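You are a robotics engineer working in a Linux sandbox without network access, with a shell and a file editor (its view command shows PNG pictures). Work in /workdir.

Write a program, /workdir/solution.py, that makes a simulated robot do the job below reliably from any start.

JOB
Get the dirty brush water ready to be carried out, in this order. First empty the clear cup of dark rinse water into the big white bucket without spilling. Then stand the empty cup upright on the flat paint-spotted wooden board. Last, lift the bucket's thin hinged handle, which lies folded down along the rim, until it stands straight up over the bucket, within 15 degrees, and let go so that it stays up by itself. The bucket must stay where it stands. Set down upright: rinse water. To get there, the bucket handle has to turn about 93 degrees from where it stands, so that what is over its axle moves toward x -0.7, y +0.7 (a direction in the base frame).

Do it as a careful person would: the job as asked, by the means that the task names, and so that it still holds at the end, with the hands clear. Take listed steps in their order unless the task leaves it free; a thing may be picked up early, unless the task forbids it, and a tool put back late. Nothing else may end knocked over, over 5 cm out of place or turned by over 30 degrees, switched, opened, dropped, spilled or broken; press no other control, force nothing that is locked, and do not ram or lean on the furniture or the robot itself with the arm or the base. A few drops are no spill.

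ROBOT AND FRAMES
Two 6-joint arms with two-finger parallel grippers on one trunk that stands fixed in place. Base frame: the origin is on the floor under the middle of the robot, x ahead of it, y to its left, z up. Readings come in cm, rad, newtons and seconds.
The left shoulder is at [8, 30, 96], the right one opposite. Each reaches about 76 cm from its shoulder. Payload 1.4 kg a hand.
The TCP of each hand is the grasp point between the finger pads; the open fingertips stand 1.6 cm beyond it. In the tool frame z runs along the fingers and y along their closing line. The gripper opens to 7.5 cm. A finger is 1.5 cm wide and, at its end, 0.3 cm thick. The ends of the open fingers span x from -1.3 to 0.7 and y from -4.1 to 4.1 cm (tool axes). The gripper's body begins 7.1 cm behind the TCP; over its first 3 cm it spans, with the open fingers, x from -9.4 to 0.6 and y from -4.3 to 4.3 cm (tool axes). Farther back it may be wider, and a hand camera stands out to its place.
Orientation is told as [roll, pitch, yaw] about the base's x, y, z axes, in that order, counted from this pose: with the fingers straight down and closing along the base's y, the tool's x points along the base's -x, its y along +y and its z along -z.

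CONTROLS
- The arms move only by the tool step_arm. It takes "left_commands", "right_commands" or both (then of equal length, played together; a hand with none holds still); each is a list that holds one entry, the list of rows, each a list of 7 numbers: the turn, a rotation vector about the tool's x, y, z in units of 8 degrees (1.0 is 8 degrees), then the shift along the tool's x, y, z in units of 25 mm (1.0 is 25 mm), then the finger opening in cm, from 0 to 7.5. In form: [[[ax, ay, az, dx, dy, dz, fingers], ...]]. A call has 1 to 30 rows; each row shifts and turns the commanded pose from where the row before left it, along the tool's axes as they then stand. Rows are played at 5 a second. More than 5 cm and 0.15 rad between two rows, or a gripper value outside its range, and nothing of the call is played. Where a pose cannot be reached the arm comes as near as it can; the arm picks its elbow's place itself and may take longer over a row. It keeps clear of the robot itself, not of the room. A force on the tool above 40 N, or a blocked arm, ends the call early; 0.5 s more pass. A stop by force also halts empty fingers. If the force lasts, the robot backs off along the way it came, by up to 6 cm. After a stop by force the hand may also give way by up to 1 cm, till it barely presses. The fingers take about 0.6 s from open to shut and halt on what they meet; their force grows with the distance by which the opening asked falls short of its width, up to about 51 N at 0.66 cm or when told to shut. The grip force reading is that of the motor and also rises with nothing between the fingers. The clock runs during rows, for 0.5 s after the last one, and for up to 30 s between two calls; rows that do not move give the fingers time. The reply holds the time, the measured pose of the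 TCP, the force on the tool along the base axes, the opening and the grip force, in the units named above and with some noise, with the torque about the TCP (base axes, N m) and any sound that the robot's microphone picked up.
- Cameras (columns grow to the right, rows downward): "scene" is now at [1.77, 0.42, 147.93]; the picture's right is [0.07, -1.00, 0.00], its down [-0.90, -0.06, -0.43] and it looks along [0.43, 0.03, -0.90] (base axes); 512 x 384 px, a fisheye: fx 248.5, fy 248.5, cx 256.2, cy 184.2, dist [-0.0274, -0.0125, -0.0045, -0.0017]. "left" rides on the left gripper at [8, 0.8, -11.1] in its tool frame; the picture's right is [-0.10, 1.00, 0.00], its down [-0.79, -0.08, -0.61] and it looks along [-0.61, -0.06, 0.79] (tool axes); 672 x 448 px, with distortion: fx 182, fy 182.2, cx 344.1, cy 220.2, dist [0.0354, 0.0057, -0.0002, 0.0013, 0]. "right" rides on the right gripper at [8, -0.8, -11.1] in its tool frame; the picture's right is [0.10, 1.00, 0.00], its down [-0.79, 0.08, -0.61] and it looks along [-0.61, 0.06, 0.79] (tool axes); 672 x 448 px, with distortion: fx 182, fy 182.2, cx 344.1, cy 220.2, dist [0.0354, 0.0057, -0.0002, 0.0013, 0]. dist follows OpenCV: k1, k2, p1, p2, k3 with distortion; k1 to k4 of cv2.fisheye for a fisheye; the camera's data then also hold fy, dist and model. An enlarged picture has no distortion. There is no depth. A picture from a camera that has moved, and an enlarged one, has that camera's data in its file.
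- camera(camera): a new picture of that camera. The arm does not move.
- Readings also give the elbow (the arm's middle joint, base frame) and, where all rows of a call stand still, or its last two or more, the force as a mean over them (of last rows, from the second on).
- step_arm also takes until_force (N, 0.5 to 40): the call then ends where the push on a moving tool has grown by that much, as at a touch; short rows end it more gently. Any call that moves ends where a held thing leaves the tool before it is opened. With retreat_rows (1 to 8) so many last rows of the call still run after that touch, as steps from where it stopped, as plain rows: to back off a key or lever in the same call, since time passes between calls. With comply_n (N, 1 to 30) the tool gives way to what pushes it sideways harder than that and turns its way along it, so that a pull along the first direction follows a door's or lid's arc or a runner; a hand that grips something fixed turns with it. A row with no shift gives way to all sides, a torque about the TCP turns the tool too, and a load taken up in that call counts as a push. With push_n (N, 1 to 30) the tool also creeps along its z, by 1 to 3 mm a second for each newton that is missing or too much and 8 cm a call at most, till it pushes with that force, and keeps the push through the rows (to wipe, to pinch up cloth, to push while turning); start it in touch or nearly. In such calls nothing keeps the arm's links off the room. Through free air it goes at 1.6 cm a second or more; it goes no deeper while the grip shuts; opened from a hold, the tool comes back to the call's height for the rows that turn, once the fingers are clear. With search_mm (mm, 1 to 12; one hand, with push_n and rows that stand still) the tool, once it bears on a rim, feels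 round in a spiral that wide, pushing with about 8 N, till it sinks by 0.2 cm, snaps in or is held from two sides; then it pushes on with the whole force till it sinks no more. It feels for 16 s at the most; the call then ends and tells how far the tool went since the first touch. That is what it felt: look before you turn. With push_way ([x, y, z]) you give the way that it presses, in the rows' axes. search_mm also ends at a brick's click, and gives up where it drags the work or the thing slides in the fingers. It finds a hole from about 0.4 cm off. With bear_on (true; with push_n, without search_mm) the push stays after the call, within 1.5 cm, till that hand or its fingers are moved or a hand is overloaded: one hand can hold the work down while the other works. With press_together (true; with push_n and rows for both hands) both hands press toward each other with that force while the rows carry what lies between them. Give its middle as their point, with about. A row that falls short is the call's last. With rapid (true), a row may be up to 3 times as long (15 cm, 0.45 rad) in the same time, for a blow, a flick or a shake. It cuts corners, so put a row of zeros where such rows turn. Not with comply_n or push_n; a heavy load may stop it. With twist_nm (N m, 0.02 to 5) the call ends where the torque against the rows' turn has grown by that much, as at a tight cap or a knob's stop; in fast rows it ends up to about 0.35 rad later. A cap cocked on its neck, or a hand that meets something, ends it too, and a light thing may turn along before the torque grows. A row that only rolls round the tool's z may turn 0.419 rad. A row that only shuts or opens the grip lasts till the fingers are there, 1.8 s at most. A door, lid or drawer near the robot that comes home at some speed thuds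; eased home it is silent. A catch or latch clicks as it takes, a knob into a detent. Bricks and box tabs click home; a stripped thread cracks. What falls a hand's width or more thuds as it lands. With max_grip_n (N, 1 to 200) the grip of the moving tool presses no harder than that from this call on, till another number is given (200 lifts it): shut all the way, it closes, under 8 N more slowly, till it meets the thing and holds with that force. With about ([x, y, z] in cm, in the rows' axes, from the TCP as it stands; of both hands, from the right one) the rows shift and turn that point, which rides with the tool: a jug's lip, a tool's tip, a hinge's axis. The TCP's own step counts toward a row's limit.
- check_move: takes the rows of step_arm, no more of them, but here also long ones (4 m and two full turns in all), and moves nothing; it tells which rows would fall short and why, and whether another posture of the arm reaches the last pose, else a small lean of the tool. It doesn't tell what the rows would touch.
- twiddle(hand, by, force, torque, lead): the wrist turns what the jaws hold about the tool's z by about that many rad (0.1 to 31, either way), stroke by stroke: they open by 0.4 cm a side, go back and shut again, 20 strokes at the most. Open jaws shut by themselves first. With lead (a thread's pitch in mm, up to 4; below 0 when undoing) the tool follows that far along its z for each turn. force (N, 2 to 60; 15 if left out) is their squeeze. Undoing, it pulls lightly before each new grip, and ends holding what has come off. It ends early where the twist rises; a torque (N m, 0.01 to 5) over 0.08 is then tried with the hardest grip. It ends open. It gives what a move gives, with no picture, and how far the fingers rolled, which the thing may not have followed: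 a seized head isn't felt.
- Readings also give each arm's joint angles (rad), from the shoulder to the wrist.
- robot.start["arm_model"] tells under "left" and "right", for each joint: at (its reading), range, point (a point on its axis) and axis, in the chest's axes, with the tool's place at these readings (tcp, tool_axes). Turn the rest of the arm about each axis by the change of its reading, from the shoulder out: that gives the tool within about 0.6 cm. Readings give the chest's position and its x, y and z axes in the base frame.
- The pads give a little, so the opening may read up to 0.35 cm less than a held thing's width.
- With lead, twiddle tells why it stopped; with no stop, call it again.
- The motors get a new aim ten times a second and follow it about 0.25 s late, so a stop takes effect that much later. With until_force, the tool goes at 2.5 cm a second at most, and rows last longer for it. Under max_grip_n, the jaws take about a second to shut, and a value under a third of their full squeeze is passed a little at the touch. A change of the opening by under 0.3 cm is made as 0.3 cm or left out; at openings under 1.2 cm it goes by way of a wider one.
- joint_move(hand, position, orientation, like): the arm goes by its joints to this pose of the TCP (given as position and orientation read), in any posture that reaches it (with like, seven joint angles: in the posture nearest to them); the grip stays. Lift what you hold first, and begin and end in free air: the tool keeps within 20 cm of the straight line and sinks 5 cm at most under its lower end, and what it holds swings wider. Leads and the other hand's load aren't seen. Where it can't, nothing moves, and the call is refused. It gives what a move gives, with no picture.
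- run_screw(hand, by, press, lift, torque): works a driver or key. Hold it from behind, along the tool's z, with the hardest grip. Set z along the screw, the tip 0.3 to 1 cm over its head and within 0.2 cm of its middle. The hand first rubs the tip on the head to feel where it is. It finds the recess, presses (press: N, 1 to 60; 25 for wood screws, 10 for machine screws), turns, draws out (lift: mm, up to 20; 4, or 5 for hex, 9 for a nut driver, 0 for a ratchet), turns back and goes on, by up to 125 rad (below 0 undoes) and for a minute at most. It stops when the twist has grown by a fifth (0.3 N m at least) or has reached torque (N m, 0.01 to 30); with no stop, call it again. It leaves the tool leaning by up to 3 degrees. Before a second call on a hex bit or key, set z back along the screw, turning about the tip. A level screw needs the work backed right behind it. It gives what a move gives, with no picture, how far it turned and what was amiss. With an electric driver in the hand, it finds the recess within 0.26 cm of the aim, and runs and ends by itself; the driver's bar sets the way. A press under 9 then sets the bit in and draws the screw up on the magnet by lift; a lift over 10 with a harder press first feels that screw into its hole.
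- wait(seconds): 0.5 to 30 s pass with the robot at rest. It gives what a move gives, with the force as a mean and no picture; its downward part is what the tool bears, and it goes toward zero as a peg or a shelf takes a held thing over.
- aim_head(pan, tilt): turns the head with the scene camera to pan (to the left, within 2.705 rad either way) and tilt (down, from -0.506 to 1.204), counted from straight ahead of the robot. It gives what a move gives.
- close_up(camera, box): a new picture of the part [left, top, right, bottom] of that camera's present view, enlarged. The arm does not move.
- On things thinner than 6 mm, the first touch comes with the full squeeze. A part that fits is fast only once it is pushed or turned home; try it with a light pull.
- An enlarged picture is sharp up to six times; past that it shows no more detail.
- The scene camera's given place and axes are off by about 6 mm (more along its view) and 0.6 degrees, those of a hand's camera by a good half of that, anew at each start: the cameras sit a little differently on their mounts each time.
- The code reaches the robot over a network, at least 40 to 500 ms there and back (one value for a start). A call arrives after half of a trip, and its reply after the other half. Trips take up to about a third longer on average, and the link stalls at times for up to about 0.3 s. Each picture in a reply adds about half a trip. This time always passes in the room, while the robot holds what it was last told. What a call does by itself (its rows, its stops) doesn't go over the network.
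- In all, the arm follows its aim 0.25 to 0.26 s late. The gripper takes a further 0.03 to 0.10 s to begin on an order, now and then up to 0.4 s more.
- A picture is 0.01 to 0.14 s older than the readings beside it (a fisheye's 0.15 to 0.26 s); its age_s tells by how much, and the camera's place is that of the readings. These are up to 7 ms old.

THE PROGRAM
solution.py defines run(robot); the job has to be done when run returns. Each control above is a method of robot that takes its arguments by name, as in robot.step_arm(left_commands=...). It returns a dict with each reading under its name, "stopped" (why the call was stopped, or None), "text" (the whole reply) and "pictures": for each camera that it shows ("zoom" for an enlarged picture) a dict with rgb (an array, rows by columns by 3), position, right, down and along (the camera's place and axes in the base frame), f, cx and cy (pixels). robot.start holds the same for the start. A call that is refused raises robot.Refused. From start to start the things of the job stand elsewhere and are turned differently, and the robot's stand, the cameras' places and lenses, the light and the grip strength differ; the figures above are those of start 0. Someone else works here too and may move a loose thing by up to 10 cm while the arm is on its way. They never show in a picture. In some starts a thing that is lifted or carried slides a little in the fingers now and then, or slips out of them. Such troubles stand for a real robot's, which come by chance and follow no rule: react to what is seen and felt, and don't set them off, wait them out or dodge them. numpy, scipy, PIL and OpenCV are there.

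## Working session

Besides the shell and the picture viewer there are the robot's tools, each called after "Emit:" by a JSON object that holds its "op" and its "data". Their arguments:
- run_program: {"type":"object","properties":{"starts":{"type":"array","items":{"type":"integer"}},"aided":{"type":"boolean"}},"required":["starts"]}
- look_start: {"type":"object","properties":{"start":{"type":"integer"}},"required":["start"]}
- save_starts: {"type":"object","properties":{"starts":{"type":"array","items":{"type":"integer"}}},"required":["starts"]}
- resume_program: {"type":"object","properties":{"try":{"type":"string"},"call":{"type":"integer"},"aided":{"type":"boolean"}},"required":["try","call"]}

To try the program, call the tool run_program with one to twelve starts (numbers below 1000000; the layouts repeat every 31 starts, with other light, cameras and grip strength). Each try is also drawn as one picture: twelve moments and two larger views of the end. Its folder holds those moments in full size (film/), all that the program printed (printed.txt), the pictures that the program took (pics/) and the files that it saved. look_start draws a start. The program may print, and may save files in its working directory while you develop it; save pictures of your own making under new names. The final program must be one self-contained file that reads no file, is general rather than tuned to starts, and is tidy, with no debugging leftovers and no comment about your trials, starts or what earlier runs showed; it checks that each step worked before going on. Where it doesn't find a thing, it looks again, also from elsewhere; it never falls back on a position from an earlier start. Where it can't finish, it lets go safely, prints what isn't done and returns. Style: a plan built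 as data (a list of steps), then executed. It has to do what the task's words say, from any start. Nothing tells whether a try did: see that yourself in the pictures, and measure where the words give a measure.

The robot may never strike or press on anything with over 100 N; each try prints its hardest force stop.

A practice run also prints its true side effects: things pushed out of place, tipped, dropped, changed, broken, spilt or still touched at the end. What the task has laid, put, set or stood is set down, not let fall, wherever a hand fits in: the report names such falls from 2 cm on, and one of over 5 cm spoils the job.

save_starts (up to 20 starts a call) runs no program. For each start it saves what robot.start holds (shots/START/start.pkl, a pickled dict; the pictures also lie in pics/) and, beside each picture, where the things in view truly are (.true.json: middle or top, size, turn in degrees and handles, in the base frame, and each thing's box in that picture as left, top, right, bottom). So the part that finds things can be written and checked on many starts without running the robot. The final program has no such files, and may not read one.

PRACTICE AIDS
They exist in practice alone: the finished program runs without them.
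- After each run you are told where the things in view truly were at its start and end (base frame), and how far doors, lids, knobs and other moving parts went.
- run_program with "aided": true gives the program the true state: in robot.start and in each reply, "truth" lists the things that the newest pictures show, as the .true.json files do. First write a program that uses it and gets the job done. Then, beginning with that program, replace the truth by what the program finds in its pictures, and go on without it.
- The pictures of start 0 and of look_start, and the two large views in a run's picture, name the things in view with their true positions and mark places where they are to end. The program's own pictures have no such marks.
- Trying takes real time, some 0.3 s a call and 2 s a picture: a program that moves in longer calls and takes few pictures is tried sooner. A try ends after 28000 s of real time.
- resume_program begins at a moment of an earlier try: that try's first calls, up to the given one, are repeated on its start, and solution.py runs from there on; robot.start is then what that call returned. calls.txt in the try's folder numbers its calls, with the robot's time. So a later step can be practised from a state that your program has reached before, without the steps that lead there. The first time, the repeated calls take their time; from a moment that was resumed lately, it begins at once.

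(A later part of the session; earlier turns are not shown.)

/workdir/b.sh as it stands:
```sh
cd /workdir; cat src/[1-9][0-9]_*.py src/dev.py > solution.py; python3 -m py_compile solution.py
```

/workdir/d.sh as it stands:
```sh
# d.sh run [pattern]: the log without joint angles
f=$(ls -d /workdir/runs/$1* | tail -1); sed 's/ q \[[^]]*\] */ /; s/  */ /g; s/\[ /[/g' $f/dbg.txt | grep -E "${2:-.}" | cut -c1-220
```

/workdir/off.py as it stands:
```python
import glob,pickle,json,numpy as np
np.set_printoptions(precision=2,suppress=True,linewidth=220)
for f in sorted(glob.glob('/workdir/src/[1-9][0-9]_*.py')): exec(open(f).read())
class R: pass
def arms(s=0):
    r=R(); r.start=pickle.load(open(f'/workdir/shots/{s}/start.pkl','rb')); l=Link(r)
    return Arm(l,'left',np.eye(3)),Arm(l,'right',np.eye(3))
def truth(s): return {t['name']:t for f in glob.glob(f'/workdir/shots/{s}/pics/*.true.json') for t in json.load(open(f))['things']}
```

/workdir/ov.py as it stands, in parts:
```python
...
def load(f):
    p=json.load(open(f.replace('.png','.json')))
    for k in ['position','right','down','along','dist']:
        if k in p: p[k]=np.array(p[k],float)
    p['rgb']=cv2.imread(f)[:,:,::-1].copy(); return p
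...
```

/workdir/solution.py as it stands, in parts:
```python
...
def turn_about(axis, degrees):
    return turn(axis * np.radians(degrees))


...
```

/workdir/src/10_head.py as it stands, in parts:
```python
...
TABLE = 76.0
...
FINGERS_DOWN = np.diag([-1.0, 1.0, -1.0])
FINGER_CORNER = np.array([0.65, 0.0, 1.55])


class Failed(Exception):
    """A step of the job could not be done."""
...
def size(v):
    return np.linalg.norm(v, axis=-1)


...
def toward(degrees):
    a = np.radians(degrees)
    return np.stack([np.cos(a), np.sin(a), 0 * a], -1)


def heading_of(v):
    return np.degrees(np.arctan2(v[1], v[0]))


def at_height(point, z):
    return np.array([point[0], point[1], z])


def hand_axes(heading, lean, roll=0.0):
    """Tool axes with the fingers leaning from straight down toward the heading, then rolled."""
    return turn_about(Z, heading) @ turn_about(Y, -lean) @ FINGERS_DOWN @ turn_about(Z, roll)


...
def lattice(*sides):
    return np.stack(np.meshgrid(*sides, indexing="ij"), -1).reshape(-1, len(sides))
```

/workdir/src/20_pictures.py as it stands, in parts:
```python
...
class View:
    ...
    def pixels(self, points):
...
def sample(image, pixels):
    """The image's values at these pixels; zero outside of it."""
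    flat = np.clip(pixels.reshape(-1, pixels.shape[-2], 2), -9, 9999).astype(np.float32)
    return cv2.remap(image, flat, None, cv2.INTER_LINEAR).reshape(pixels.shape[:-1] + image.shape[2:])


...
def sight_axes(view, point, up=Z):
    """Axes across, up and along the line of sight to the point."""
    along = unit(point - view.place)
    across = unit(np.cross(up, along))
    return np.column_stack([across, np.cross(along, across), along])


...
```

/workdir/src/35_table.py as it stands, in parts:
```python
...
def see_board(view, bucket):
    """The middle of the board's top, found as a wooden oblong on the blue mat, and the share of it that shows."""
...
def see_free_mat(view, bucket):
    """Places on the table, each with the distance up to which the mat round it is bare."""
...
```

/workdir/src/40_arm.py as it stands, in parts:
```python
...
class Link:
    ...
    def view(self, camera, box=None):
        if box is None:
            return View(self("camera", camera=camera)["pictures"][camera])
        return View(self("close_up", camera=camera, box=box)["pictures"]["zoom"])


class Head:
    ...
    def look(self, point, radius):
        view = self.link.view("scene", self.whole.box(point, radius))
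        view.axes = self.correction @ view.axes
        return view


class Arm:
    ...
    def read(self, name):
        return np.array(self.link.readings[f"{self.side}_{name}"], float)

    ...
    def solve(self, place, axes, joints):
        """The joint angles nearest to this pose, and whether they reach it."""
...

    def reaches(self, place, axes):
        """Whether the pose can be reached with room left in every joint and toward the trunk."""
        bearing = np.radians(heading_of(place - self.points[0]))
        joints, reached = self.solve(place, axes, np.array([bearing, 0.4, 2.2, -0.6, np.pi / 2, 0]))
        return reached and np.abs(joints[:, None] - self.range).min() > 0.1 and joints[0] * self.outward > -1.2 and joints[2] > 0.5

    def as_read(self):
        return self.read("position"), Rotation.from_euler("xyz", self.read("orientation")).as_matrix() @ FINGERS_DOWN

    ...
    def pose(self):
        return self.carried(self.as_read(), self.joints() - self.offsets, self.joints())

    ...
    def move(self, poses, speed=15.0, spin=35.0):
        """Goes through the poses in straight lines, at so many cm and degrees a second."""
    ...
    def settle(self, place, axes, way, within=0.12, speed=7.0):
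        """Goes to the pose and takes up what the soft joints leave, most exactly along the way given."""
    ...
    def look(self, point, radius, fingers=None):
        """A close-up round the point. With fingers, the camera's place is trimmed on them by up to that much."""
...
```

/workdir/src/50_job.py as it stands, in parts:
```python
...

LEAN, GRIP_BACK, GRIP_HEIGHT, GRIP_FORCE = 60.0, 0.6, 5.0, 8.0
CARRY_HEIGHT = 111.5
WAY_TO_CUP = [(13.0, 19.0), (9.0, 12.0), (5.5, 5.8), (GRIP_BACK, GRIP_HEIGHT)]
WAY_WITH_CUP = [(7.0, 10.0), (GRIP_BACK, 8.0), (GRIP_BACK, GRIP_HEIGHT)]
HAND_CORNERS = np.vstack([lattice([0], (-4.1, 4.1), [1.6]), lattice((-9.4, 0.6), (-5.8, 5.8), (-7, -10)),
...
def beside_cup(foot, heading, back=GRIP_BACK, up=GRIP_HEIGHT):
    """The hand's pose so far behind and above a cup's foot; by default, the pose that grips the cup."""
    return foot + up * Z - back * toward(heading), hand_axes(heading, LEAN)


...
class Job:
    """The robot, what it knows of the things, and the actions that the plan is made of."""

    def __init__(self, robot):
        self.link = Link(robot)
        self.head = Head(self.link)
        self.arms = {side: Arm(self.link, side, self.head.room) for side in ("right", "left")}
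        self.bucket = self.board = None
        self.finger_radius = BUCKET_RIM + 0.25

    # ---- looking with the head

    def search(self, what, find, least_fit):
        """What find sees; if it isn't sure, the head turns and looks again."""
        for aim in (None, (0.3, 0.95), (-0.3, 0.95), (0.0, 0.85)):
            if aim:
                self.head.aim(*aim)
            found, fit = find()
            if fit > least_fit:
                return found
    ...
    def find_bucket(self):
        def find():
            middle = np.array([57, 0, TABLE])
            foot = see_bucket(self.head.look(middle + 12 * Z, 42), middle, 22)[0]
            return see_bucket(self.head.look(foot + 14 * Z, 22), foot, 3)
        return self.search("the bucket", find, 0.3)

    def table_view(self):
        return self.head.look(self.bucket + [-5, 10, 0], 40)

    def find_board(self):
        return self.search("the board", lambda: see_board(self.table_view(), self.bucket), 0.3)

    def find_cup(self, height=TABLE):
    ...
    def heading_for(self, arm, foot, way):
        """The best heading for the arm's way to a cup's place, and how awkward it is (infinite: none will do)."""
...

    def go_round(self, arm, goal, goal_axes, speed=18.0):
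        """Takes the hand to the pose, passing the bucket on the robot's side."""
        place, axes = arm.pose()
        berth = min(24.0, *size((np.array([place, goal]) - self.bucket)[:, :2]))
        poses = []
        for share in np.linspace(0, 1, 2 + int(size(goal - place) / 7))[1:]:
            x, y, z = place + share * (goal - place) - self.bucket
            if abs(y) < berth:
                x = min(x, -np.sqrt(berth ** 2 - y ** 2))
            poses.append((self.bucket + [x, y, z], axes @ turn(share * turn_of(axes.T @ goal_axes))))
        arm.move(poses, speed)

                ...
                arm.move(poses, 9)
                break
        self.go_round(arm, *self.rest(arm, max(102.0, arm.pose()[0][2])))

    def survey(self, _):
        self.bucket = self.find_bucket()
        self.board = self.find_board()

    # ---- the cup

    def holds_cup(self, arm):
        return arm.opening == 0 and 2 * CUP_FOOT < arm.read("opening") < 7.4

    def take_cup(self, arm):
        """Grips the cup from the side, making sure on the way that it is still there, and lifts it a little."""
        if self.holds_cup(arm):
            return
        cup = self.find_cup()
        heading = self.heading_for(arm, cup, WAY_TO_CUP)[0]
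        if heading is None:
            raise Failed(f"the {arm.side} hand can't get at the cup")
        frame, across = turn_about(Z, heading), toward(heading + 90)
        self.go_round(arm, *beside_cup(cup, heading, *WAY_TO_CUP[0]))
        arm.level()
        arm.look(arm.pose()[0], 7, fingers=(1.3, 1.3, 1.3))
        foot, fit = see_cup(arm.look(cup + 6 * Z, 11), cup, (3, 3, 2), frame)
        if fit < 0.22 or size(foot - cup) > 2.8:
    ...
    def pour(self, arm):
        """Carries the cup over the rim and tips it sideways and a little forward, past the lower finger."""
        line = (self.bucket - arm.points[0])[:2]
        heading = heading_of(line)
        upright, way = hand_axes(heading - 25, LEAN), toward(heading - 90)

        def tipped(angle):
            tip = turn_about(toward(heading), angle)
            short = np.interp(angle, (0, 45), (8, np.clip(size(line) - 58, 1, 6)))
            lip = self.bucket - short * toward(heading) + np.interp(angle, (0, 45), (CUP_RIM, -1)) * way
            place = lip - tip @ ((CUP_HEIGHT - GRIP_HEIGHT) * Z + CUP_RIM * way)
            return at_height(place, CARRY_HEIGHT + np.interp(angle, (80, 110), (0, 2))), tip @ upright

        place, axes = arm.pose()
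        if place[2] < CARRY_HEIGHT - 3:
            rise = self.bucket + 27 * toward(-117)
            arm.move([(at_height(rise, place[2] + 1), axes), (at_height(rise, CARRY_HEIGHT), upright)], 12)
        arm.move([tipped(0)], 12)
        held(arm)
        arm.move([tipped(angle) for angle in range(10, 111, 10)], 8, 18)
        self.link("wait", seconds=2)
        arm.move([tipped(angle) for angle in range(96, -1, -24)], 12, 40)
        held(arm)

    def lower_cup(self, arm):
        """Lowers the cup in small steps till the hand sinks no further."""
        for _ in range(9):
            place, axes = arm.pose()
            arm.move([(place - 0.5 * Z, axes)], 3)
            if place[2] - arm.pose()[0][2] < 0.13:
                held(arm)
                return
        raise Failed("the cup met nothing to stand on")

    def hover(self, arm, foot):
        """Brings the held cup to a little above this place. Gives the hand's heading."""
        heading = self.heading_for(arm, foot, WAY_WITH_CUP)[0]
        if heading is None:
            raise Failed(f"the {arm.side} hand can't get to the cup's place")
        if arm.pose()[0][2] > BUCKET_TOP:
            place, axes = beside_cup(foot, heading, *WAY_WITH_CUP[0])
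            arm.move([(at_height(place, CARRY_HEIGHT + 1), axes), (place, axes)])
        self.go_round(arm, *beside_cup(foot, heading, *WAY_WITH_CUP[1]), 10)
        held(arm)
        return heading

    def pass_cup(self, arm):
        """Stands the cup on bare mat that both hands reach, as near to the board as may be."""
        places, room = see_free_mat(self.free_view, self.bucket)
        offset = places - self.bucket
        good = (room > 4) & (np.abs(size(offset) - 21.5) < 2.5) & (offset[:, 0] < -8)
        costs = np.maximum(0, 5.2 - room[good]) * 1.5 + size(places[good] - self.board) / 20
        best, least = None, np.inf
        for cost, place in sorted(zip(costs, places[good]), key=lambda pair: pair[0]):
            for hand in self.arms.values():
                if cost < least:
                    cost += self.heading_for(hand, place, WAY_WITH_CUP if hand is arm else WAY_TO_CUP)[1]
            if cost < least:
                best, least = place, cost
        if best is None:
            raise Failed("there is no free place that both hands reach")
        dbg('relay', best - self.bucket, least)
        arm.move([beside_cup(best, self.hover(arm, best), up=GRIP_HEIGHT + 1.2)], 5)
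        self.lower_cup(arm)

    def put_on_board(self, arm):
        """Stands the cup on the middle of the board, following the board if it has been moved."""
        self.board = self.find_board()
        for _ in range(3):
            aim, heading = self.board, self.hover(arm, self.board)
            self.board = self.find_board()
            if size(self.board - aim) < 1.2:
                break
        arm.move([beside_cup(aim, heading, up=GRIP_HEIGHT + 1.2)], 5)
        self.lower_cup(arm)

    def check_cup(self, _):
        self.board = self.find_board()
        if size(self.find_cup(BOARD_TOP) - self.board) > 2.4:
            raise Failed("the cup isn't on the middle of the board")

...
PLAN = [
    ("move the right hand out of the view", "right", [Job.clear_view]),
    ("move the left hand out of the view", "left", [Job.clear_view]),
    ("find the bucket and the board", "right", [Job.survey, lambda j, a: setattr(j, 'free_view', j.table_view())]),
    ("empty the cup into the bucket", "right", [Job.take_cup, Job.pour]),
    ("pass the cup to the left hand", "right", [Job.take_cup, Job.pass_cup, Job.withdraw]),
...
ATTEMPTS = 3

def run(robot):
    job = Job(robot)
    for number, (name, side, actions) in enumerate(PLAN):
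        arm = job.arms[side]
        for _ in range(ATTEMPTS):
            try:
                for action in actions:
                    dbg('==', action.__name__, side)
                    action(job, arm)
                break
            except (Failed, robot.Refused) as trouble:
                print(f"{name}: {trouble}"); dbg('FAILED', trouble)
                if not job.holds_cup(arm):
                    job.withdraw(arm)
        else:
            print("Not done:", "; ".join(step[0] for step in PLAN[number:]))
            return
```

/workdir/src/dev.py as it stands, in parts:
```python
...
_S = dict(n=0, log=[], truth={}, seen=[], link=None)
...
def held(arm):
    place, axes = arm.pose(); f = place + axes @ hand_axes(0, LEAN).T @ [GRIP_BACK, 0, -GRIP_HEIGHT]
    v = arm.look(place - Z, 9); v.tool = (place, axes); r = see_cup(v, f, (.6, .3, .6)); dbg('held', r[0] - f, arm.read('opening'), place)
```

```bash
cd /workdir && python3 - <<'EOF'
import re
p='src/40_arm.py'; s=open(p).read()
old=s[s.index('    def reaches(self'):s.index('    def as_read')]
new='''    def bearing(self, place):
        return heading_of(place - self.points[0])

    def drawn_in(self, bearing, height):
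        """The pose with the hand close to the shoulder, pointing along the bearing."""
        return at_height(self.points[0] + 27 * toward(bearing), height), hand_axes(bearing, LEAN)

    def reaches(self, place, axes):
        """Whether the pose can be reached with room left in every joint and toward the trunk's plate."""
        joints, reached = self.solve(place, axes, np.array([np.radians(self.bearing(place)), 0.4, 2.2, -0.6, np.pi / 2, 0]))
        return (reached and np.abs(joints[:, None] - self.range).min() > 0.1 and joints[2] > 0.5
                and joints[0] * self.outward > -1.3 and (place[0] > 32 or place[2] > 90))

'''
s=s.replace(old,new); open(p,'w').write(s)

p='src/30_things.py'; s=open(p).read()
s=s.rstrip('\n')+'''


def see_water(view, grip):
    """The share of the held cup's lower half that is dark."""
    across = sight_axes(view, grip)[:, 0]
    points = grip + lattice(np.linspace(-1.5, 1.5, 12), np.linspace(-5, -1, 16)) @ [across, Z]
    grey = view.rgb.mean(-1).astype(np.float32)
    return np.mean(sample(grey, view.pixels(points)) < 0.45 * np.median(grey))


'''
open(p,'w').write(s)

p='src/50_job.py'; s=open(p).read()
s=s.replace("WAY_WITH_CUP = [(7.0, 10.0), (GRIP_BACK, 8.0), (GRIP_BACK, GRIP_HEIGHT)]","WAY_WITH_CUP = [(6.0, 15.0), (GRIP_BACK, 9.0), (GRIP_BACK, GRIP_HEIGHT)]")
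old=s[s.index('    def go_round'):s.index('    # ---- the cup')]
new='''    def go_round(self, arm, goal, goal_axes):
        """Takes the hand to the pose; over a long way it swings with the arm drawn in, clear of the table's things."""
        place = arm.pose()[0]
        first, last, height = arm.bearing(place), arm.bearing(goal), max(place[2], REST_HEIGHT)
        bearings = np.linspace(first, last, 2 + int(abs(last - first) / 20))
        arm.move([*(arm.drawn_in(bearing, height) for bearing in bearings), (goal, goal_axes)], 18)

    def rest(self, arm):
        return arm.drawn_in(35 * arm.outward, REST_HEIGHT)

    def clear_view(self, arm):
        """Lifts the hand from where it starts and takes it aside."""
        place, axes = arm.pose()
        arm.move([(at_height(place - 2 * X, max(place[2], TABLE + 21)), axes), self.rest(arm)], 20)

    def withdraw(self, arm):
        """Opens the hand, draws it back level and takes it aside."""
        if size(arm.pose()[0] - self.rest(arm)[0]) < 5:
            return
        if arm.opening < 4:
            arm.grip(7.5)
        place, axes = arm.pose()
        back = -toward(heading_of(axes[:, 2]))
        for distance in (8, 6, 4, 0):
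            clear = place + distance * back + 2.5 * Z
            poses = [(clear, axes), (at_height(clear + back * 2, max(clear[2], TABLE + 17)), axes)]
            if all(arm.reaches(*pose) for pose in poses):
                arm.move(poses, 9)
                break
        self.go_round(arm, *self.rest(arm))

    def survey(self, _):
        self.bucket = self.find_bucket()
        self.board = self.find_board()
        self.relay = self.choose_relay()

    def choose_relay(self):
        """A place on bare mat that both hands reach, as near to the board as may be."""
        places, room = see_free_mat(self.table_view(), self.bucket)
        offset = places - self.bucket
        good = (room > 4) & (np.abs(size(offset) - 21.5) < 2.5) & (offset[:, 0] < -8)
        costs = np.maximum(0, 5.2 - room[good]) * 1.5 + size(places[good] - self.board) / 20
        best, least = None, np.inf
        for cost, place in sorted(zip(costs, places[good]), key=lambda pair: pair[0]):
            for side, way in (("right", WAY_WITH_CUP), ("left", WAY_TO_CUP)):
                if cost < least:
                    cost += self.heading_for(self.arms[side], place, way)[1]
            if cost < least:
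                best, least = place, cost
        if best is None:
            raise Failed("there is no free place that both hands reach")
        dbg('relay', best - self.bucket, least)
        return best

'''
s=s.replace(old,new)
s=s.replace("CARRY_HEIGHT = 111.5","REST_HEIGHT, POUR_HEIGHT, CARRY_HEIGHT = 102.0, 111.5, 113.5")
s=s.replace("self.bucket = self.board = None","self.bucket = self.board = self.relay = self.cup = None")
s=s.replace("        cup = self.find_cup()\n","        self.cup = cup = self.find_cup()\n")
s=s.replace("at_height(place, CARRY_HEIGHT + np.interp(angle, (80, 110), (0, 2)))","at_height(place, np.interp(angle, (0, 30, 80, 110), (CARRY_HEIGHT, POUR_HEIGHT, POUR_HEIGHT, CARRY_HEIGHT)))")
s=s.replace('''        arm.move([tipped(angle) for angle in range(96, -1, -24)], 12, 40)
        held(arm)
''','''        arm.move([tipped(angle) for angle in range(96, -1, -24)], 12, 40)
        held(arm)
        grip = arm.pose()[0]
        if see_water(arm.look(grip - Z, 9), grip) > 0.25:
            raise Failed("water is left in the cup")
''')
old=s[s.index('    def lower_cup'):s.index('    def check_cup')]
new='''    def hover(self, arm, foot):
        """Brings the held cup to a little above this place."""
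        heading = self.heading_for(arm, foot, WAY_WITH_CUP)[0]
        if heading is None:
            raise Failed(f"the {arm.side} hand can't get to the cup's place")
        place = arm.pose()[0]
        if place[2] > TABLE + 12:
            self.go_round(arm, *beside_cup(foot, heading, *WAY_WITH_CUP[0]))
        arm.settle(*beside_cup(foot, heading, *WAY_WITH_CUP[1]), Z, 0.4, 10)
        held(arm)

    def lower_cup(self, arm):
        """Lowers the cup in small steps till the hand sinks no further."""
        for step in [1.4] + [0.5] * 12:
            place, axes = arm.pose()
            arm.move([(place - step * Z, axes)], 3)
            if place[2] - arm.pose()[0][2] < 0.13:
                held(arm)
                return
        raise Failed("the cup met nothing to stand on")

    def pass_cup(self, arm):
        self.hover(arm, self.relay)
        self.lower_cup(arm)

    def put_on_board(self, arm):
        """Stands the cup on the middle of the board. If the board isn't under it, the arm makes way for a new look."""
        for _ in range(ATTEMPTS):
            self.hover(arm, self.board)
            seen, fit = see_board(self.table_view(), self.bucket)
            if fit > 0.25 and size(seen - self.board) < 1.5:
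                break
            self.go_round(arm, *self.rest(arm))
            before, self.board = self.board, self.find_board()
            if size(self.board - before) < 1.5:
                self.hover(arm, self.board)
                break
        self.lower_cup(arm)

'''
s=s.replace(old,new)
s=s.replace(", lambda j, a: setattr(j, 'free_view', j.table_view())","")
open(p,'w').write(s)
EOF
cat t5.py | head -50
```

```text
from sv import *
from scipy.optimize import minimize
def tube(view,curve,radius):
    across=unit(np.cross(np.gradient(curve,axis=0),curve-view.place))
    return [curve+radius*across,curve-radius*across]
V=[]
for run in ('013_start0','008'):
  for n,name,d,a,k,r,t in seen(run):
    if name=='see_bucket_side' and len(V)<5: v=mkview(d); V.append((v,edge_field(v)))
def curves(v,foot,p):
    wr,wd,br,bz,bd=p
    eye=v.place-foot; edge=heading_of(eye)+np.degrees(np.arccos(BUCKET_RIM/size(eye[:2])))
    wire=(arc(0*Z,wr,edge-28,edge-2,16))@turn_about(toward(45),3).T+foot+24.5*Z
    bead=arc(foot+bz*Z,br-bd,edge-28,edge-6,12)
    cap=lambda m,r,n:m+r*toward(np.linspace(-50,50,n+1))@np.array([toward(edge),Z,Z])
    return tube(v,wire,wd)+tube(v,bead,bd)+[cap(foot+bz*Z+(br-bd)*toward(edge),bd,12),cap(wire[-1],wd,8),flank(v,foot,(12.02,15.2),(12.7,20.7),1,30)]
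def fit(p,F,reach):
    o=[]
    for (v,e),f in zip(V,F):
        for r in reach:
            s,g=match([Outline(v,e,curves(v,f,p))],(0,r,r)); f=f+s
        o.append((f,g))
    return o
p=np.array([14.45,.2,13.85,25.9,.58]); o=fit(p,[np.array([60,2,76.])]*5,(2.5,.6,.2)); print(o)
for it in range(3):
  for i,st in enumerate((.05,.02,.05,.05,.03)):
    c=[p+np.eye(5)[i]*st*k for k in (-2,-1,0,1,2)]; g=[sum(x[1] for x in fit(q,[x[0] for x in o],(.1,))) for q in c]; p=c[np.argmax(g)]
  o=fit(p,[x[0] for x in o],(.1,)); print(p,o)
ims=[overlay(v,curves(v,f,p)) for (v,e),(f,g) in zip(V,o)]; mont(ims[:3],3,500,'v/a.png')
for dz in (-2,2):
  for dy in (-1.5,1.5): print([ (a[0]-b[0]) for a,b in zip(fit(p,[x[0]+[0,dy,dz] for x in o],(2.5,.6,.2)),o)])
```

```bash
cd /workdir && python3 - <<'EOF'
p='/workdir/src/50_job.py'; s=open(p).read()
s=s.replace("LEAN, GRIP_BACK, GRIP_HEIGHT, GRIP_FORCE = 60.0, 0.6, 5.0, 8.0","GRIP_BACK, GRIP_HEIGHT, GRIP_FORCE = 0.6, 5.0, 8.0")
old=s[s.index('def run(robot)'):]
new='''def run(robot):
    job = Job(robot)
    for number, (name, side, actions) in enumerate(PLAN):
        if not any(job.attempt(name, side, actions) for _ in range(ATTEMPTS)):
            job.attempt("let go", side, [Job.put_back, Job.withdraw])
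            print("Not done:", "; ".join(step[0] for step in PLAN[number:]))
            return
'''
s=s.replace(old,new)
s=s.replace('''    # ---- looking with the head
''','''    def attempt(self, name, side, actions):
        """Does the actions with that hand and tells whether all went well. After a trouble an empty hand withdraws."""
        arm = self.arms[side]
        try:
            for action in actions:
                dbg('==', action.__name__, side)
                action(self, arm)
            return True
        except (Failed, self.link.robot.Refused) as trouble:
            print(f"{name}: {trouble}")
            dbg('FAILED', trouble)
        if actions != [Job.withdraw] and not self.holds_cup(arm):
            self.attempt("withdraw", side, [Job.withdraw])
        return False

    # ---- looking with the head
''')
s=s.replace('''    def put_on_board(self''','''    def put_back(self, arm):
        if self.holds_cup(arm):
            self.hover(arm, self.cup)
            self.lower_cup(arm)

    def put_on_board(self''')
open(p,'w').write(s)
p='/workdir/src/10_head.py'; s=open(p).read()
s=s.replace("FINGER_CORNER = np.array([0.65, 0.0, 1.55])","FINGER_CORNER = np.array([0.65, 0.0, 1.55])\nLEAN = 60.0")
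open(p,'w').write(s)
EOF
cat > t7.py <<'EOF'
exec(open('off.py').read())
dbg=print
l,r=arms(); j=Job.__new__(Job); j.arms=dict(left=l,right=r)
for b in [(60,2),(55,2),(50,2),(60,-3),(55,-3),(50,-3),(60,-8),(50,-8)]:
    j.bucket=np.array([*b,76.]); print(b,'board',j.heading_for(l,j.bucket+[-4,26,.6],WAY_WITH_CUP))
    for d in [(-12,15),(-12,17),(-11,16),(-13,14),(-12,-17)]:
        p=j.bucket+[*d,0]; a=j.heading_for(r,p,WAY_WITH_CUP); c=j.heading_for(l,p,WAY_TO_CUP)
        print('   ',d,[None if x is None else round(float(x),1) for x in (*a,*c)],round(r.bearing(p)))
EOF
python3 t7.py
```

```text
(60, 2) board (np.float64(-2.3134913769890826), 0.0)
    (-12, 15) [0.2, 1.2, -17.2, 0.0] 48
    (-12, 17) [17.4, 0.8, -14.7, 0.0] 49
    (-11, 16) [0.1, 1.2, -15.6, 0.0] 48
    (-13, 14) [8.3, 1.0, -18.9, 0.0] 48
    (-12, -17) [19.6, 0.0, -31.0, 0.4] 20
(55, 2) board (np.float64(-2.57021846636633), 0.0)
    (-12, 15) [3.8, 1.2, -19.4, 0.0] 52
    (-12, 17) [12.9, 1.0, -16.6, 0.0] 53
    (-11, 16) [3.6, 1.3, -17.6, 0.0] 52
    (-13, 14) [3.9, 1.2, -21.3, 0.0] 52
    (-12, -17) [22.0, 0.0, -34.6, 0.6] 22
(50, 2) board (np.float64(-2.890980959765499), 0.0)
    (-12, 15) [-0.3, 1.4, -54.1, 0.8] 56
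    (-12, 17) [16.8, 1.0, -51.0, 0.8] 57
    (-11, 16) [-0.5, 1.4, -44.0, 0.6] 55
    (-13, 14) [8.0, 1.2, -56.3, 0.8] 56
    (-12, -17) [25.1, 0.0, None, inf] 25
(60, -3) board (np.float64(-7.9920869066251115), 0.0)
    (-12, 15) [5.0, 1.0, -23.2, 0.0] 45
    (-12, 17) [14.3, 0.8, -20.9, 0.0] 46
    (-11, 16) [-3.0, 1.2, -21.6, 0.0] 45
    (-13, 14) [5.0, 1.0, -24.9, 0.0] 45
    (-12, -17) [13.4, 0.0, -34.0, 0.5] 13
(55, -3) board (np.float64(-8.866676044144272), 0.0)
    (-12, 15) [0.6, 1.2, -26.0, 0.0] 49
    (-12, 17) [17.9, 0.8, -23.4, 0.0] 50
    (-11, 16) [0.5, 1.2, -24.1, 0.0] 49
    (-13, 14) [8.7, 1.1, -27.8, 0.0] 49
    (-12, -17) [15.1, 0.0, -29.5, 0.6] 15
(50, -3) board (np.float64(-9.9540397630611), 0.0)
    (-12, 15) [4.7, 1.2, -53.4, 0.6] 53
    (-12, 17) [14.0, 1.0, -50.6, 0.6] 54
    (-11, 16) [4.5, 1.4, -43.3, 0.4] 52
    (-13, 14) [4.9, 1.2, -63.5, 0.8] 53
    (-12, -17) [17.3, 0.0, -49.4, 2.5] 17
(60, -8) board (np.float64(-13.51740142619169), 0.0)
    (-12, 15) [1.4, 1.0, -28.7, 0.0] 41
    (-12, 17) [18.9, 0.6, -26.6, 0.0] 43
    (-11, 16) [1.5, 1.0, -27.1, 0.0] 41
    (-13, 14) [9.3, 0.9, -30.4, 0.0] 41
    (-12, -17) [6.8, 0.0, -28.6, 0.6] 7
(50, -8) board (np.float64(-16.7255230834618), 0.0)
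    (-12, 15) [1.1, 1.2, -51.7, 0.4] 49
    (-12, 17) [18.6, 0.8, -49.3, 0.4] 51
    (-11, 16) [1.0, 1.2, -41.7, 0.2] 49
    (-13, 14) [9.3, 1.1, -61.8, 0.6] 49
    (-12, -17) [8.8, 0.0, None, inf] 9
```

```bash
cd /workdir && sh b.sh && cat > s.sh <<'EOF'
# s.sh run: short summary per start
for d in $(ls -d /workdir/runs/$1* | sort -V); do echo "## $(basename $d)"; sed 's/ q \[[^]]*\] */ /; s/  */ /g; s/\[ /[/g' $d/dbg.txt | grep -E "${2:-FAILED|CRASH|TEXT|Error|relay|see_water|see_board|see_handle|radius|shut|top}" | cut -c1-200; done
EOF
```

```text
(no output)
```

Emit:
{"op": "run_program", "data": {"starts": [0,8,17], "aided": true}}

```text
start 0: the program ran to its end; ended at 172 s after 137 calls; force stops 0; side effects: none; picture: runs/016_start0/film.png
truly, at the start (base frame, cm): rinse water cup middle [54.4, -31.5, 81.0], turned -99.0 degrees; bucket middle [60.0, 2.0, 89.2], turned 45.0 degrees; drying board middle [56.0, 28.0, 76.3], turned 0.0 degrees; bucket handle middle [69.4, -7.4, 99.8], turned to 93.0 degrees (shut 93.0, open -93.0); used paper towel middle [52.5, -51.0, 76.4], its own corners [[61.8, -47.1, 76.9], [45.2, -44.5, 76.0], [43.3, -55.1, 76.4], [59.8, -57.6, 76.3]], 100% lying open; grey floor tile middle [73.0, 29.0, 76.4], turned -85.0 degrees; single doorway tile middle [73.0, 37.5, 78.9], turned -90.0 degrees; coiled steel cable middle [50.3, -82.0, 105.7]; palette lid middle [62.9, -35.3, 76.9], turned -90.0 degrees; fine paint brush middle [68.8, -51.0, 76.3], turned 86.0 degrees; overhead camera middle [64.6, -34.0, 102.7], turned to -35.0 degrees (shut -35.0, open 35.0); castle grey paint bottle cap middle [74.5, -59.5, 87.5], turned -150.0 degrees; bare floor tile middle [81.5, 29.0, 76.3], turned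 -93.0 degrees; castle grey paint bottle middle [74.5, -59.5, 81.2], turned -150.0 degrees; corner doorway tile middle [71.5, -39.2, 78.9], turned 160.0 degrees; primed floor tile middle [81.5, 37.0, 76.4], turned -89.0 degrees
truly, at the end (base frame, cm): rinse water cup middle [56.4, 27.6, 81.6], turned -82.0 degrees; bucket middle [60.0, 2.0, 89.2], turned 45.0 degrees; drying board middle [56.0, 28.0, 76.3], turned 0.0 degrees; bucket handle middle [50.6, 11.4, 99.8], turned to -93.0 degrees (shut 93.0, open -93.0); used paper towel middle [52.5, -51.0, 76.4], its own corners [[61.8, -47.1, 76.9], [45.2, -44.5, 76.0], [43.3, -55.1, 76.4], [59.8, -57.6, 76.3]], 100% lying open; overhead camera middle [64.6, -34.0, 102.7], turned to -35.0 degrees (shut -35.0, open 35.0); coiled steel cable middle [50.3, -82.0, 105.7]; palette lid middle [62.9, -35.3, 76.9], turned -90.0 degrees
truly, parts that move: bucket handle turns from 93 (shut) to -93 (open) degrees: 93 at the start, -93 to 93 on the way, -93 at the end; overhead camera turns from -35 (shut) to 35 (open) degrees: -35 at the start, -35 to -35 on the way, -35 at the end; overhead camera record key slides from 0 (shut) to 2 (open) mm: -0 at the start, -0 to -0 on the way, -0 at the end
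raise the bucket's handle: the right arm stopped: stopped in row 6 (right hand): the held thing left the tool; the commanded pose is now the measured one
raise the bucket's handle: the handle stands at 177 degrees
raise the bucket's handle: the right arm stopped: out of reach
Not done: raise the bucket's handle

start 8: the program ran to its end; ended at 160 s after 126 calls; force stops 0; side effects: none; picture: runs/016_start8/film.png
truly, at the start (base frame, cm): rinse water cup middle [55.0, -24.7, 81.0], turned -93.0 degrees; bucket middle [50.0, 2.0, 89.2], turned 45.0 degrees; drying board middle [46.0, 28.0, 76.3], turned 0.0 degrees; bucket handle middle [59.4, -7.4, 99.8], turned to 93.0 degrees (shut 93.0, open -93.0); palette lid middle [52.9, -35.3, 76.9], turned -90.0 degrees; grey floor tile middle [63.0, 29.0, 76.4], turned -85.0 degrees; used paper towel middle [42.5, -51.0, 76.4], its own corners [[51.8, -47.1, 76.9], [35.2, -44.5, 76.0], [33.3, -55.1, 76.4], [49.8, -57.6, 76.3]], 100% lying open; single doorway tile middle [63.0, 37.5, 78.9], turned -90.0 degrees; overhead camera middle [54.6, -34.0, 102.7], turned to -35.0 degrees (shut -35.0, open 35.0); bare floor tile middle [71.5, 29.0, 76.3], turned -93.0 degrees; corner doorway tile middle [61.5, -39.2, 78.9], turned 160.0 degrees; primed floor tile middle [71.5, 37.0, 76.4], turned -89.0 degrees; fine paint brush middle [58.8, -51.0, 76.3], turned 86.0 degrees; yellow stippling brush middle [70.2, 52.6, 76.4], turned -6.0 degrees; black ink pot lid middle [81.5, 30.0, 79.9], turned -90.0 degrees; black ink pot middle [81.5, 30.0, 78.0], turned -90.0 degrees
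truly, at the end (base frame, cm): rinse water cup middle [48.0, 28.5, 81.6], turned -54.0 degrees; bucket middle [50.0, 2.0, 89.2], turned 45.0 degrees; drying board middle [46.0, 28.0, 76.3], turned 0.0 degrees; bucket handle middle [49.2, 2.8, 113.7], turned to -5.1 degrees (shut 93.0, open -93.0); overhead camera middle [54.6, -34.0, 102.7], turned to -35.0 degrees (shut -35.0, open 35.0); used paper towel middle [42.5, -51.0, 76.4], its own corners [[51.8, -47.1, 76.9], [35.2, -44.5, 76.0], [33.3, -55.1, 76.4], [49.8, -57.6, 76.3]], 100% lying open; palette lid middle [52.9, -35.3, 76.9], turned -90.0 degrees; coiled steel cable middle [40.3, -82.0, 105.7]; fine paint brush middle [58.8, -51.0, 76.3], turned 86.0 degrees; corner doorway tile middle [61.5, -39.2, 78.9], turned 160.0 degrees; castle grey paint bottle cap middle [64.5, -59.5, 87.5], turned -150.0 degrees; single doorway tile middle [63.0, 37.5, 78.9], turned -90.0 degrees; castle grey paint bottle middle [64.5, -59.5, 81.2], turned -150.0 degrees
truly, parts that move: bucket handle turns from 93 (shut) to -93 (open) degrees: 93 at the start, -5.1 to 93 on the way, -5.1 at the end; overhead camera turns from -35 (shut) to 35 (open) degrees: -35 at the start, -35 to -35 on the way, -35 at the end; overhead camera record key slides from 0 (shut) to 2 (open) mm: -0 at the start, -0 to -0 on the way, -0 at the end
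stand the cup on the board: the cup isn't where it was

start 17: the program ran to its end; ended at 101 s after 109 calls; force stops 0; side effects: rinse cup tipped; rinse cup was dropped, not set down; picture: runs/016_start17/film.png
truly, at the start (base frame, cm): rinse water cup middle [42.4, -40.2, 81.0], turned -140.0 degrees; bucket middle [50.0, -3.0, 89.2], turned 45.0 degrees; drying board middle [46.7, 23.6, 76.3], turned -179.0 degrees; bucket handle middle [59.4, -12.4, 99.8], turned to 93.0 degrees (shut 93.0, open -93.0); used paper towel middle [42.5, -56.0, 76.4], its own corners [[51.8, -52.1, 76.9], [35.2, -49.5, 76.0], [33.3, -60.1, 76.4], [49.8, -62.6, 76.3]], 100% lying open; single doorway tile middle [63.0, 32.5, 78.9], turned -90.0 degrees; grey floor tile middle [63.0, 24.0, 76.4], turned -85.0 degrees; palette lid middle [52.9, -40.3, 76.9], turned -90.0 degrees; fine paint brush middle [58.8, -56.0, 76.3], turned 86.0 degrees; primed floor tile middle [71.5, 32.0, 76.4], turned -89.0 degrees; overhead camera middle [54.6, -39.0, 102.7], turned to -35.0 degrees (shut -35.0, open 35.0); bare floor tile middle [71.5, 24.0, 76.3], turned -93.0 degrees; castle grey paint bottle cap middle [64.5, -64.5, 87.5], turned -150.0 degrees; corner doorway tile middle [61.5, -44.2, 78.9], turned 160.0 degrees; coiled steel cable middle [40.3, -87.0, 105.7]; castle grey paint bottle middle [64.5, -64.5, 81.2], turned -150.0 degrees
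truly, at the end (base frame, cm): bucket middle [50.0, -3.0, 89.2], turned 45.0 degrees; drying board middle [46.7, 23.6, 76.3], turned -179.0 degrees; bucket handle middle [59.4, -12.4, 99.8], turned to 93.0 degrees (shut 93.0, open -93.0); overhead camera middle [54.6, -39.0, 102.7], turned to -35.0 degrees (shut -35.0, open 35.0); used paper towel middle [42.5, -56.0, 76.4], its own corners [[51.8, -52.1, 76.9], [35.2, -49.5, 76.0], [33.3, -60.1, 76.4], [49.8, -62.6, 76.3]], 100% lying open; palette lid middle [52.9, -40.3, 76.9], turned -90.0 degrees; corner doorway tile middle [61.5, -44.2, 78.9], turned 160.0 degrees; fine paint brush middle [58.8, -56.0, 76.3], turned 86.0 degrees; single doorway tile middle [63.0, 32.5, 78.9], turned -90.0 degrees; coiled steel cable middle [40.3, -87.0, 105.7]; castle grey paint bottle cap middle [64.5, -64.5, 87.5], turned -150.0 degrees
truly, parts that move: bucket handle turns from 93 (shut) to -93 (open) degrees: 93 at the start, 93 to 93 on the way, 93 at the end; overhead camera turns from -35 (shut) to 35 (open) degrees: -35 at the start, -35 to -35 on the way, -35 at the end; overhead camera record key slides from 0 (shut) to 2 (open) mm: -0 at the start, -0 to -0 on the way, -0 at the end
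pass the cup to the left hand: the right arm stopped: stopped in row 17 (right hand): the held thing left the tool; the commanded pose is now the measured one
pass the cup to the left hand: the cup is not to be seen
pass the cup to the left hand: the cup is not to be seen
Not done: pass the cup to the left hand; stand the cup on the board; raise the bucket's handle
```

```bash
cd /workdir && sh s.sh 016
```

```text
## 016_start0
[8 9s] see_board [55.6 28.34 76.6 ] 0.94 T:board c=[56.0, 28.0, 76.3] t=0 y=0.0
[9 9s] relay [-12. 15. 0.] 1.88
[41 50s] see_water 0.01 T:bucket c=[60.0, 2.0, 89.2] t=0 y=45.0
[78 91s] see_board [55.35 28.09 76.6 ] 0.72 T:board c=[56.0, 28.0, 76.3] t=0 y=0.0
[91 106s] see_board [55.6 28.34 76.6 ] 0.87 T:board c=[56.0, 28.0, 76.3] t=0 y=0.0
[100 106s] see_handle 7 0.42 T:handle n=93.0
[104 114s] radius 14.31
[107 116s] radius 14.04
[109 122s] shut 14.02 1.08 T:handle n=83.1 T:bucket c=[60.0, 2.0, 89.2] t=0 y=45.0
[110 124s] r 14 p [58.86, -12.99, 101.78] F [1.4, -0.9, -2.2] g 1.01 0.2 stopped in row 6 (right hand): the held thing left the tool; the commanded pose is now the measured one
[110 124s] TEXT stopped in row 6 (right hand): the held thing left the tool; the commanded pose is now the measured one
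[110 124s] FAILED the right arm stopped: stopped in row 6 (right hand): the held thing left the tool; the commanded pose is now the measured one
[116 132s] see_handle 9 0.43 T:handle n=93.0
[123 141s] radius 14.17
[125 148s] shut 14.19 1.08 T:handle n=84.7 T:bucket c=[60.0, 2.0, 89.2] t=0 y=45.0
[128 156s] top T:handle n=-12.9 T:bucket c=[60.0, 2.0, 89.2] t=0 y=45.0
[132 165s] see_handle 177 0.56 T:handle n=-93.0
[132 165s] FAILED the handle stands at 177 degrees
[135 165s] see_handle 177 0.56 T:handle n=-93.0
[136 168s] TEXT right hand out of reach, approached as far as the arm can: row 10 (row 10: joint 3 at its end (1 is at the shoulder); short by 0.9 cm and 0.052 rad)
[136 168s] FAILED the right arm stopped: out of reach
## 016_start8
[8 10s] see_board [45.42 27.86 76.6 ] 0.93 T:board c=[46.0, 28.0, 76.3] t=0 y=0.0
[9 10s] relay [-12. 15. 0.] 2.88
[40 54s] see_water 0.02 T:bucket c=[50.0, 2.0, 89.2] t=0 y=45.0
[65 83s] FAILED the cup isn't where it was
[89 110s] see_board [45.42 27.61 76.6 ] 0.71 T:board c=[46.0, 28.0, 76.3] t=0 y=0.0
[102 126s] see_board [45.42 27.86 76.6 ] 0.87 T:board c=[46.0, 28.0, 76.3] t=0 y=0.0
[111 126s] see_handle 7 0.45 T:handle n=93.0
[115 135s] radius 14.21
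[117 136s] radius 14.07
[119 142s] shut 14.02 0.99 T:handle n=83.1 T:bucket c=[50.0, 2.0, 89.2] t=0 y=45.0
[122 150s] top T:handle n=-5.1 T:bucket c=[50.0, 2.0, 89.2] t=0 y=45.0
[126 160s] see_handle 95 0.43 T:handle n=-5.1
## 016_start17
[8 9s] see_board [47.14 23.65 76.6 ] 0.92 T:board c=[46.7, 23.6, 76.3] t=0 y=-179.0
[9 9s] relay [-11. 16. 0.] 2.44
[39 53s] see_water 0.02 T:bucket c=[50.0, -3.0, 89.2] t=0 y=45.0
[40 58s] r 18 p [30.32, 8.19, 95.42] F [1.0, 0.5, 0.5] g 4.28 0.0 stopped in row 17 (right hand): the held thing left the tool; the commanded pose is now the measured one
[40 58s] TEXT heard: thud
[40 58s] TEXT stopped in row 17 (right hand): the held thing left the tool; the commanded pose is now the measured one
[40 58s] FAILED the right arm stopped: stopped in row 17 (right hand): the held thing left the tool; the commanded pose is now the measured one
[41 59s] TEXT heard: thud
[76 81s] FAILED the cup is not to be seen
[109 99s] FAILED the cup is not to be seen
```

```bash
cd /workdir && sh d.sh 016_start17 | grep -v mount | sed -n '24,60p'; python3 - <<'EOF'
import pickle,cv2,numpy as np,glob
S=pickle.load(open(f'/workdir/runs/016_start17/seen.pkl','rb'))
v=[s for s in S if 'tool' in s[2]][:2]
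a=[cv2.resize(s[2]['rgb'],(384,384))[...,::-1] for s in v]
F=sorted(glob.glob('/workdir/runs/016_start17/film/*.png')); print(F)
cv2.imwrite('/workdir/v/a.png',np.hstack(a+[cv2.resize(cv2.imread(f),(512,384)) for f in F[6:8]]))
EOF
```

```text
[24 22s] r 6 p [36.82, -38.37, 80.97] F [-2.3, 1.7, 3.4] g 7.5 0.1 
[25 23s] r 1 p [37.31, -38.5, 81.12] F [-0.4, 0.4, -4.2] g 7.5 0.0 
[26 23s] see_cup [42.56 -40.57 76.03] 0.34 T:cup c=[42.4, -40.2, 81.0] t=0 y=-140.0
[27 25s] r 4 p [42.26, -40.11, 81.01] F [-0.9, 1.2, 3.4] g 7.5 0.0 
[28 26s] r 1 p [42.2, -40.13, 80.54] F [-0.4, 1.3, 3.1] g 7.5 0.1 
[29 28s] r 2 p [42.24, -40.17, 80.55] F [0.2, 0.4, 2.5] g 6.74 5.8 
[30 30s] r 5 p [40.71, -39.7, 83.01] F [3.1, 0.1, -3.9] g 6.66 6.2 
[30 30s] == pour right
[31 35s] r 19 p [37.06, -26.47, 112.44] F [-1.6, -0.1, -5.1] g 6.58 4.5 
[32 38s] r 9 p [43.5, -6.8, 113.31] F [-4.2, -5.4, -7.8] g 6.58 4.1 
[33 38s] see_cup [45.27 -7.04 108.2 ] 0.27 T:cup c=[44.0, -6.3, 113.1] t=10 y=-115.0
[33 38s] held [1.23 0.21 -0.76] 6.58 [43.41 -7.23 113.95]
[34 44s] r 30 p [46.94, 1.66, 113.45] F [4.5, 1.8, 2.6] g 6.57 3.9 
[35 46s] r 4 p [47.29, 0.54, 114.72] F [0.7, 0.4, 2.1] g 6.57 4.5 
[37 53s] r 16 p [43.71, -6.52, 112.2] F [1.1, 0.6, 1.6] g 6.57 3.8 
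[38 53s] see_cup [44.87 -6.76 107.36] 0.26 T:cup c=[44.3, -6.0, 111.9] t=11 y=-116.0
[38 53s] held [0.73 0.11 -0.47] 6.57 [43.64 -6.94 112.84]
[39 53s] see_water 0.02 T:bucket c=[50.0, -3.0, 89.2] t=0 y=45.0
[39 53s] == take_cup right
[39 53s] == pass_cup right
[40 58s] r 18 p [30.32, 8.19, 95.42] F [1.0, 0.5, 0.5] g 4.28 0.0 stopped in row 17 (right hand): the held thing left the tool; the commanded pose is now the measured one
[40 58s] TEXT heard: thud
[40 58s] TEXT stopped in row 17 (right hand): the held thing left the tool; the commanded pose is now the measured one
[40 58s] FAILED the right arm stopped: stopped in row 17 (right hand): the held thing left the tool; the commanded pose is now the measured one
[40 58s] == withdraw right
[41 59s] r 2 p [30.37, 8.16, 95.42] F [-0.3, -1.5, -0.5] g 7.48 0.1 
[41 59s] TEXT heard: thud
[42 61s] r 4 p [28.53, 7.98, 97.78] F [2.6, 4.3, -0.2] g 7.48 0.1 
[43 66s] r 23 p [28.13, -45.53, 101.87] F [0.7, 0.0, 3.5] g 7.48 0.1 
[43 66s] == take_cup right
[44 66s] see_cup [53. -40.08 76. ] 0.21 T:cup c=[59.5, -5.0, 3.1] t=84 y=90.0
[45 66s] see_cup [52.97 -40.09 76. ] 0.18 T:cup c=[59.5, -5.0, 3.1] t=84 y=90.0
[46 66s] see_cup [45.86 3.64 76. ] 0.22 T:cup c=[59.5, -5.0, 3.1] t=84 y=90.0
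[47 66s] see_cup [45.69 3.59 76. ] 0.18 T:cup c=[59.5, -5.0, 3.1] t=84 y=90.0
[48 66s] see_cup [37.05 19.81 76. ] 0.18 T:cup c=[59.5, -5.0, 3.1] t=84 y=90.0
[49 66s] see_cup [37.04 19.78 76. ] 0.14 T:cup c=[59.5, -5.0, 3.1] t=84 y=90.0
[53 71s] see_cup [52.74 -39.72 76. ] 0.18 T:cup c=[59.5, -5.0, 3.1] t=84 y=90.0
['/workdir/runs/016_start17/film/00_0s.png', '/workdir/runs/016_start17/film/01_9s.png', '/workdir/runs/016_start17/film/02_22s.png', '/workdir/runs/016_start17/film/03_28s.png', '/workdir/runs/016_start17/film/04_45s.png', '/workdir/runs/016_start17/film/05_58s.png', '/workdir/runs/016_start17/film/06_71s.png', '/workdir/runs/016_start17/film/07_76s.png', '/workdir/runs/016_start17/film/08_87s.png', '/workdir/runs/016_start17/film/09_89s.png', '/workdir/runs/016_start17/film/10_99s.png', '/workdir/runs/016_start17/film/11_101s.png']
```

View /workdir/v/a.png

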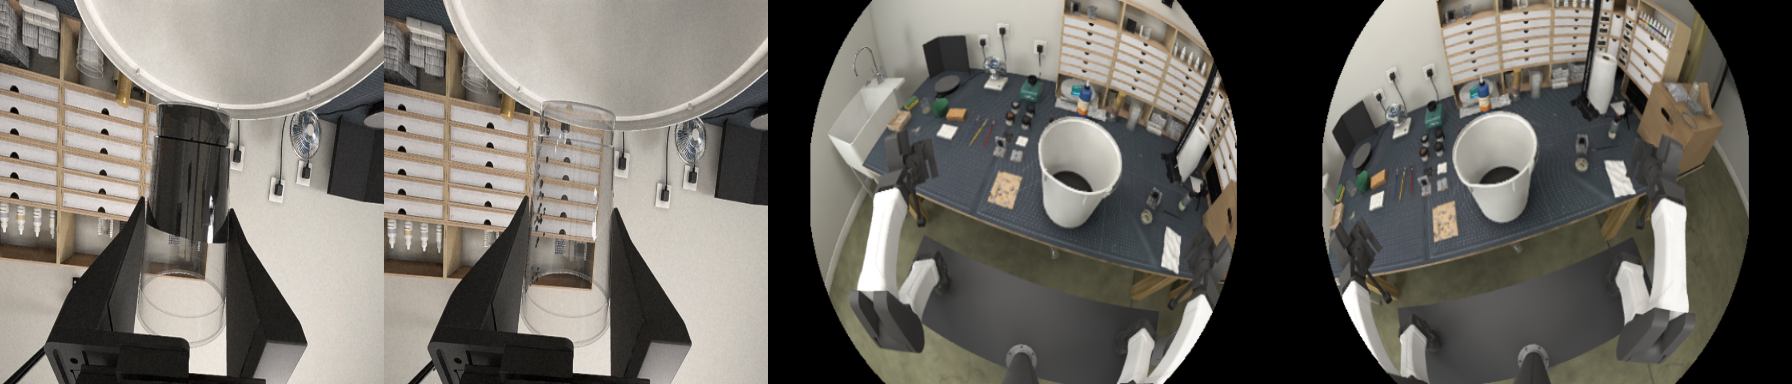

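```bash
cd /workdir && cat > src/exp.py <<'EOF'
def rel(arm,tag=''):
    place,axes=arm.pose(); arm.look(place-Z,9); t=_S['truth']['rinse water cup']; h=heading_of(axes[:,2])
    dbg('REL',tag,(np.array(t['centre'])-place)@turn_about(Z,h),'tilt',t['tilt'],'z',t['centre'][2],'g',arm.read('opening'),arm.read('finger_force'), {k:v for k,v in t.items() if k not in('name','centre','tilt','yaw','size','box')} if tag=='first' else '')
def shuffle(job,arm):
    rel(arm,'first')
    place,axes=arm.pose(); b=arm.bearing(place)
    for i in range(14):
        k=[(36,0,92),(36,20,100),(36,-15,106),(36,5,90)][i%4]
        arm.move([(at_height(arm.points[0]+k[0]*toward(k[1]-10),k[2]),hand_axes(k[1]-10,LEAN))],15); rel(arm)
PLAN=PLAN[:3]+[("x","right",[Job.take_cup,shuffle])]; ATTEMPTS=1
EOF
cat > x.sh <<'EOF'
cd /workdir; cat src/[1-9][0-9]_*.py src/dev.py src/exp.py > solution.py; python3 -m py_compile solution.py
EOF
sh x.sh
```

```text
(no output)
```

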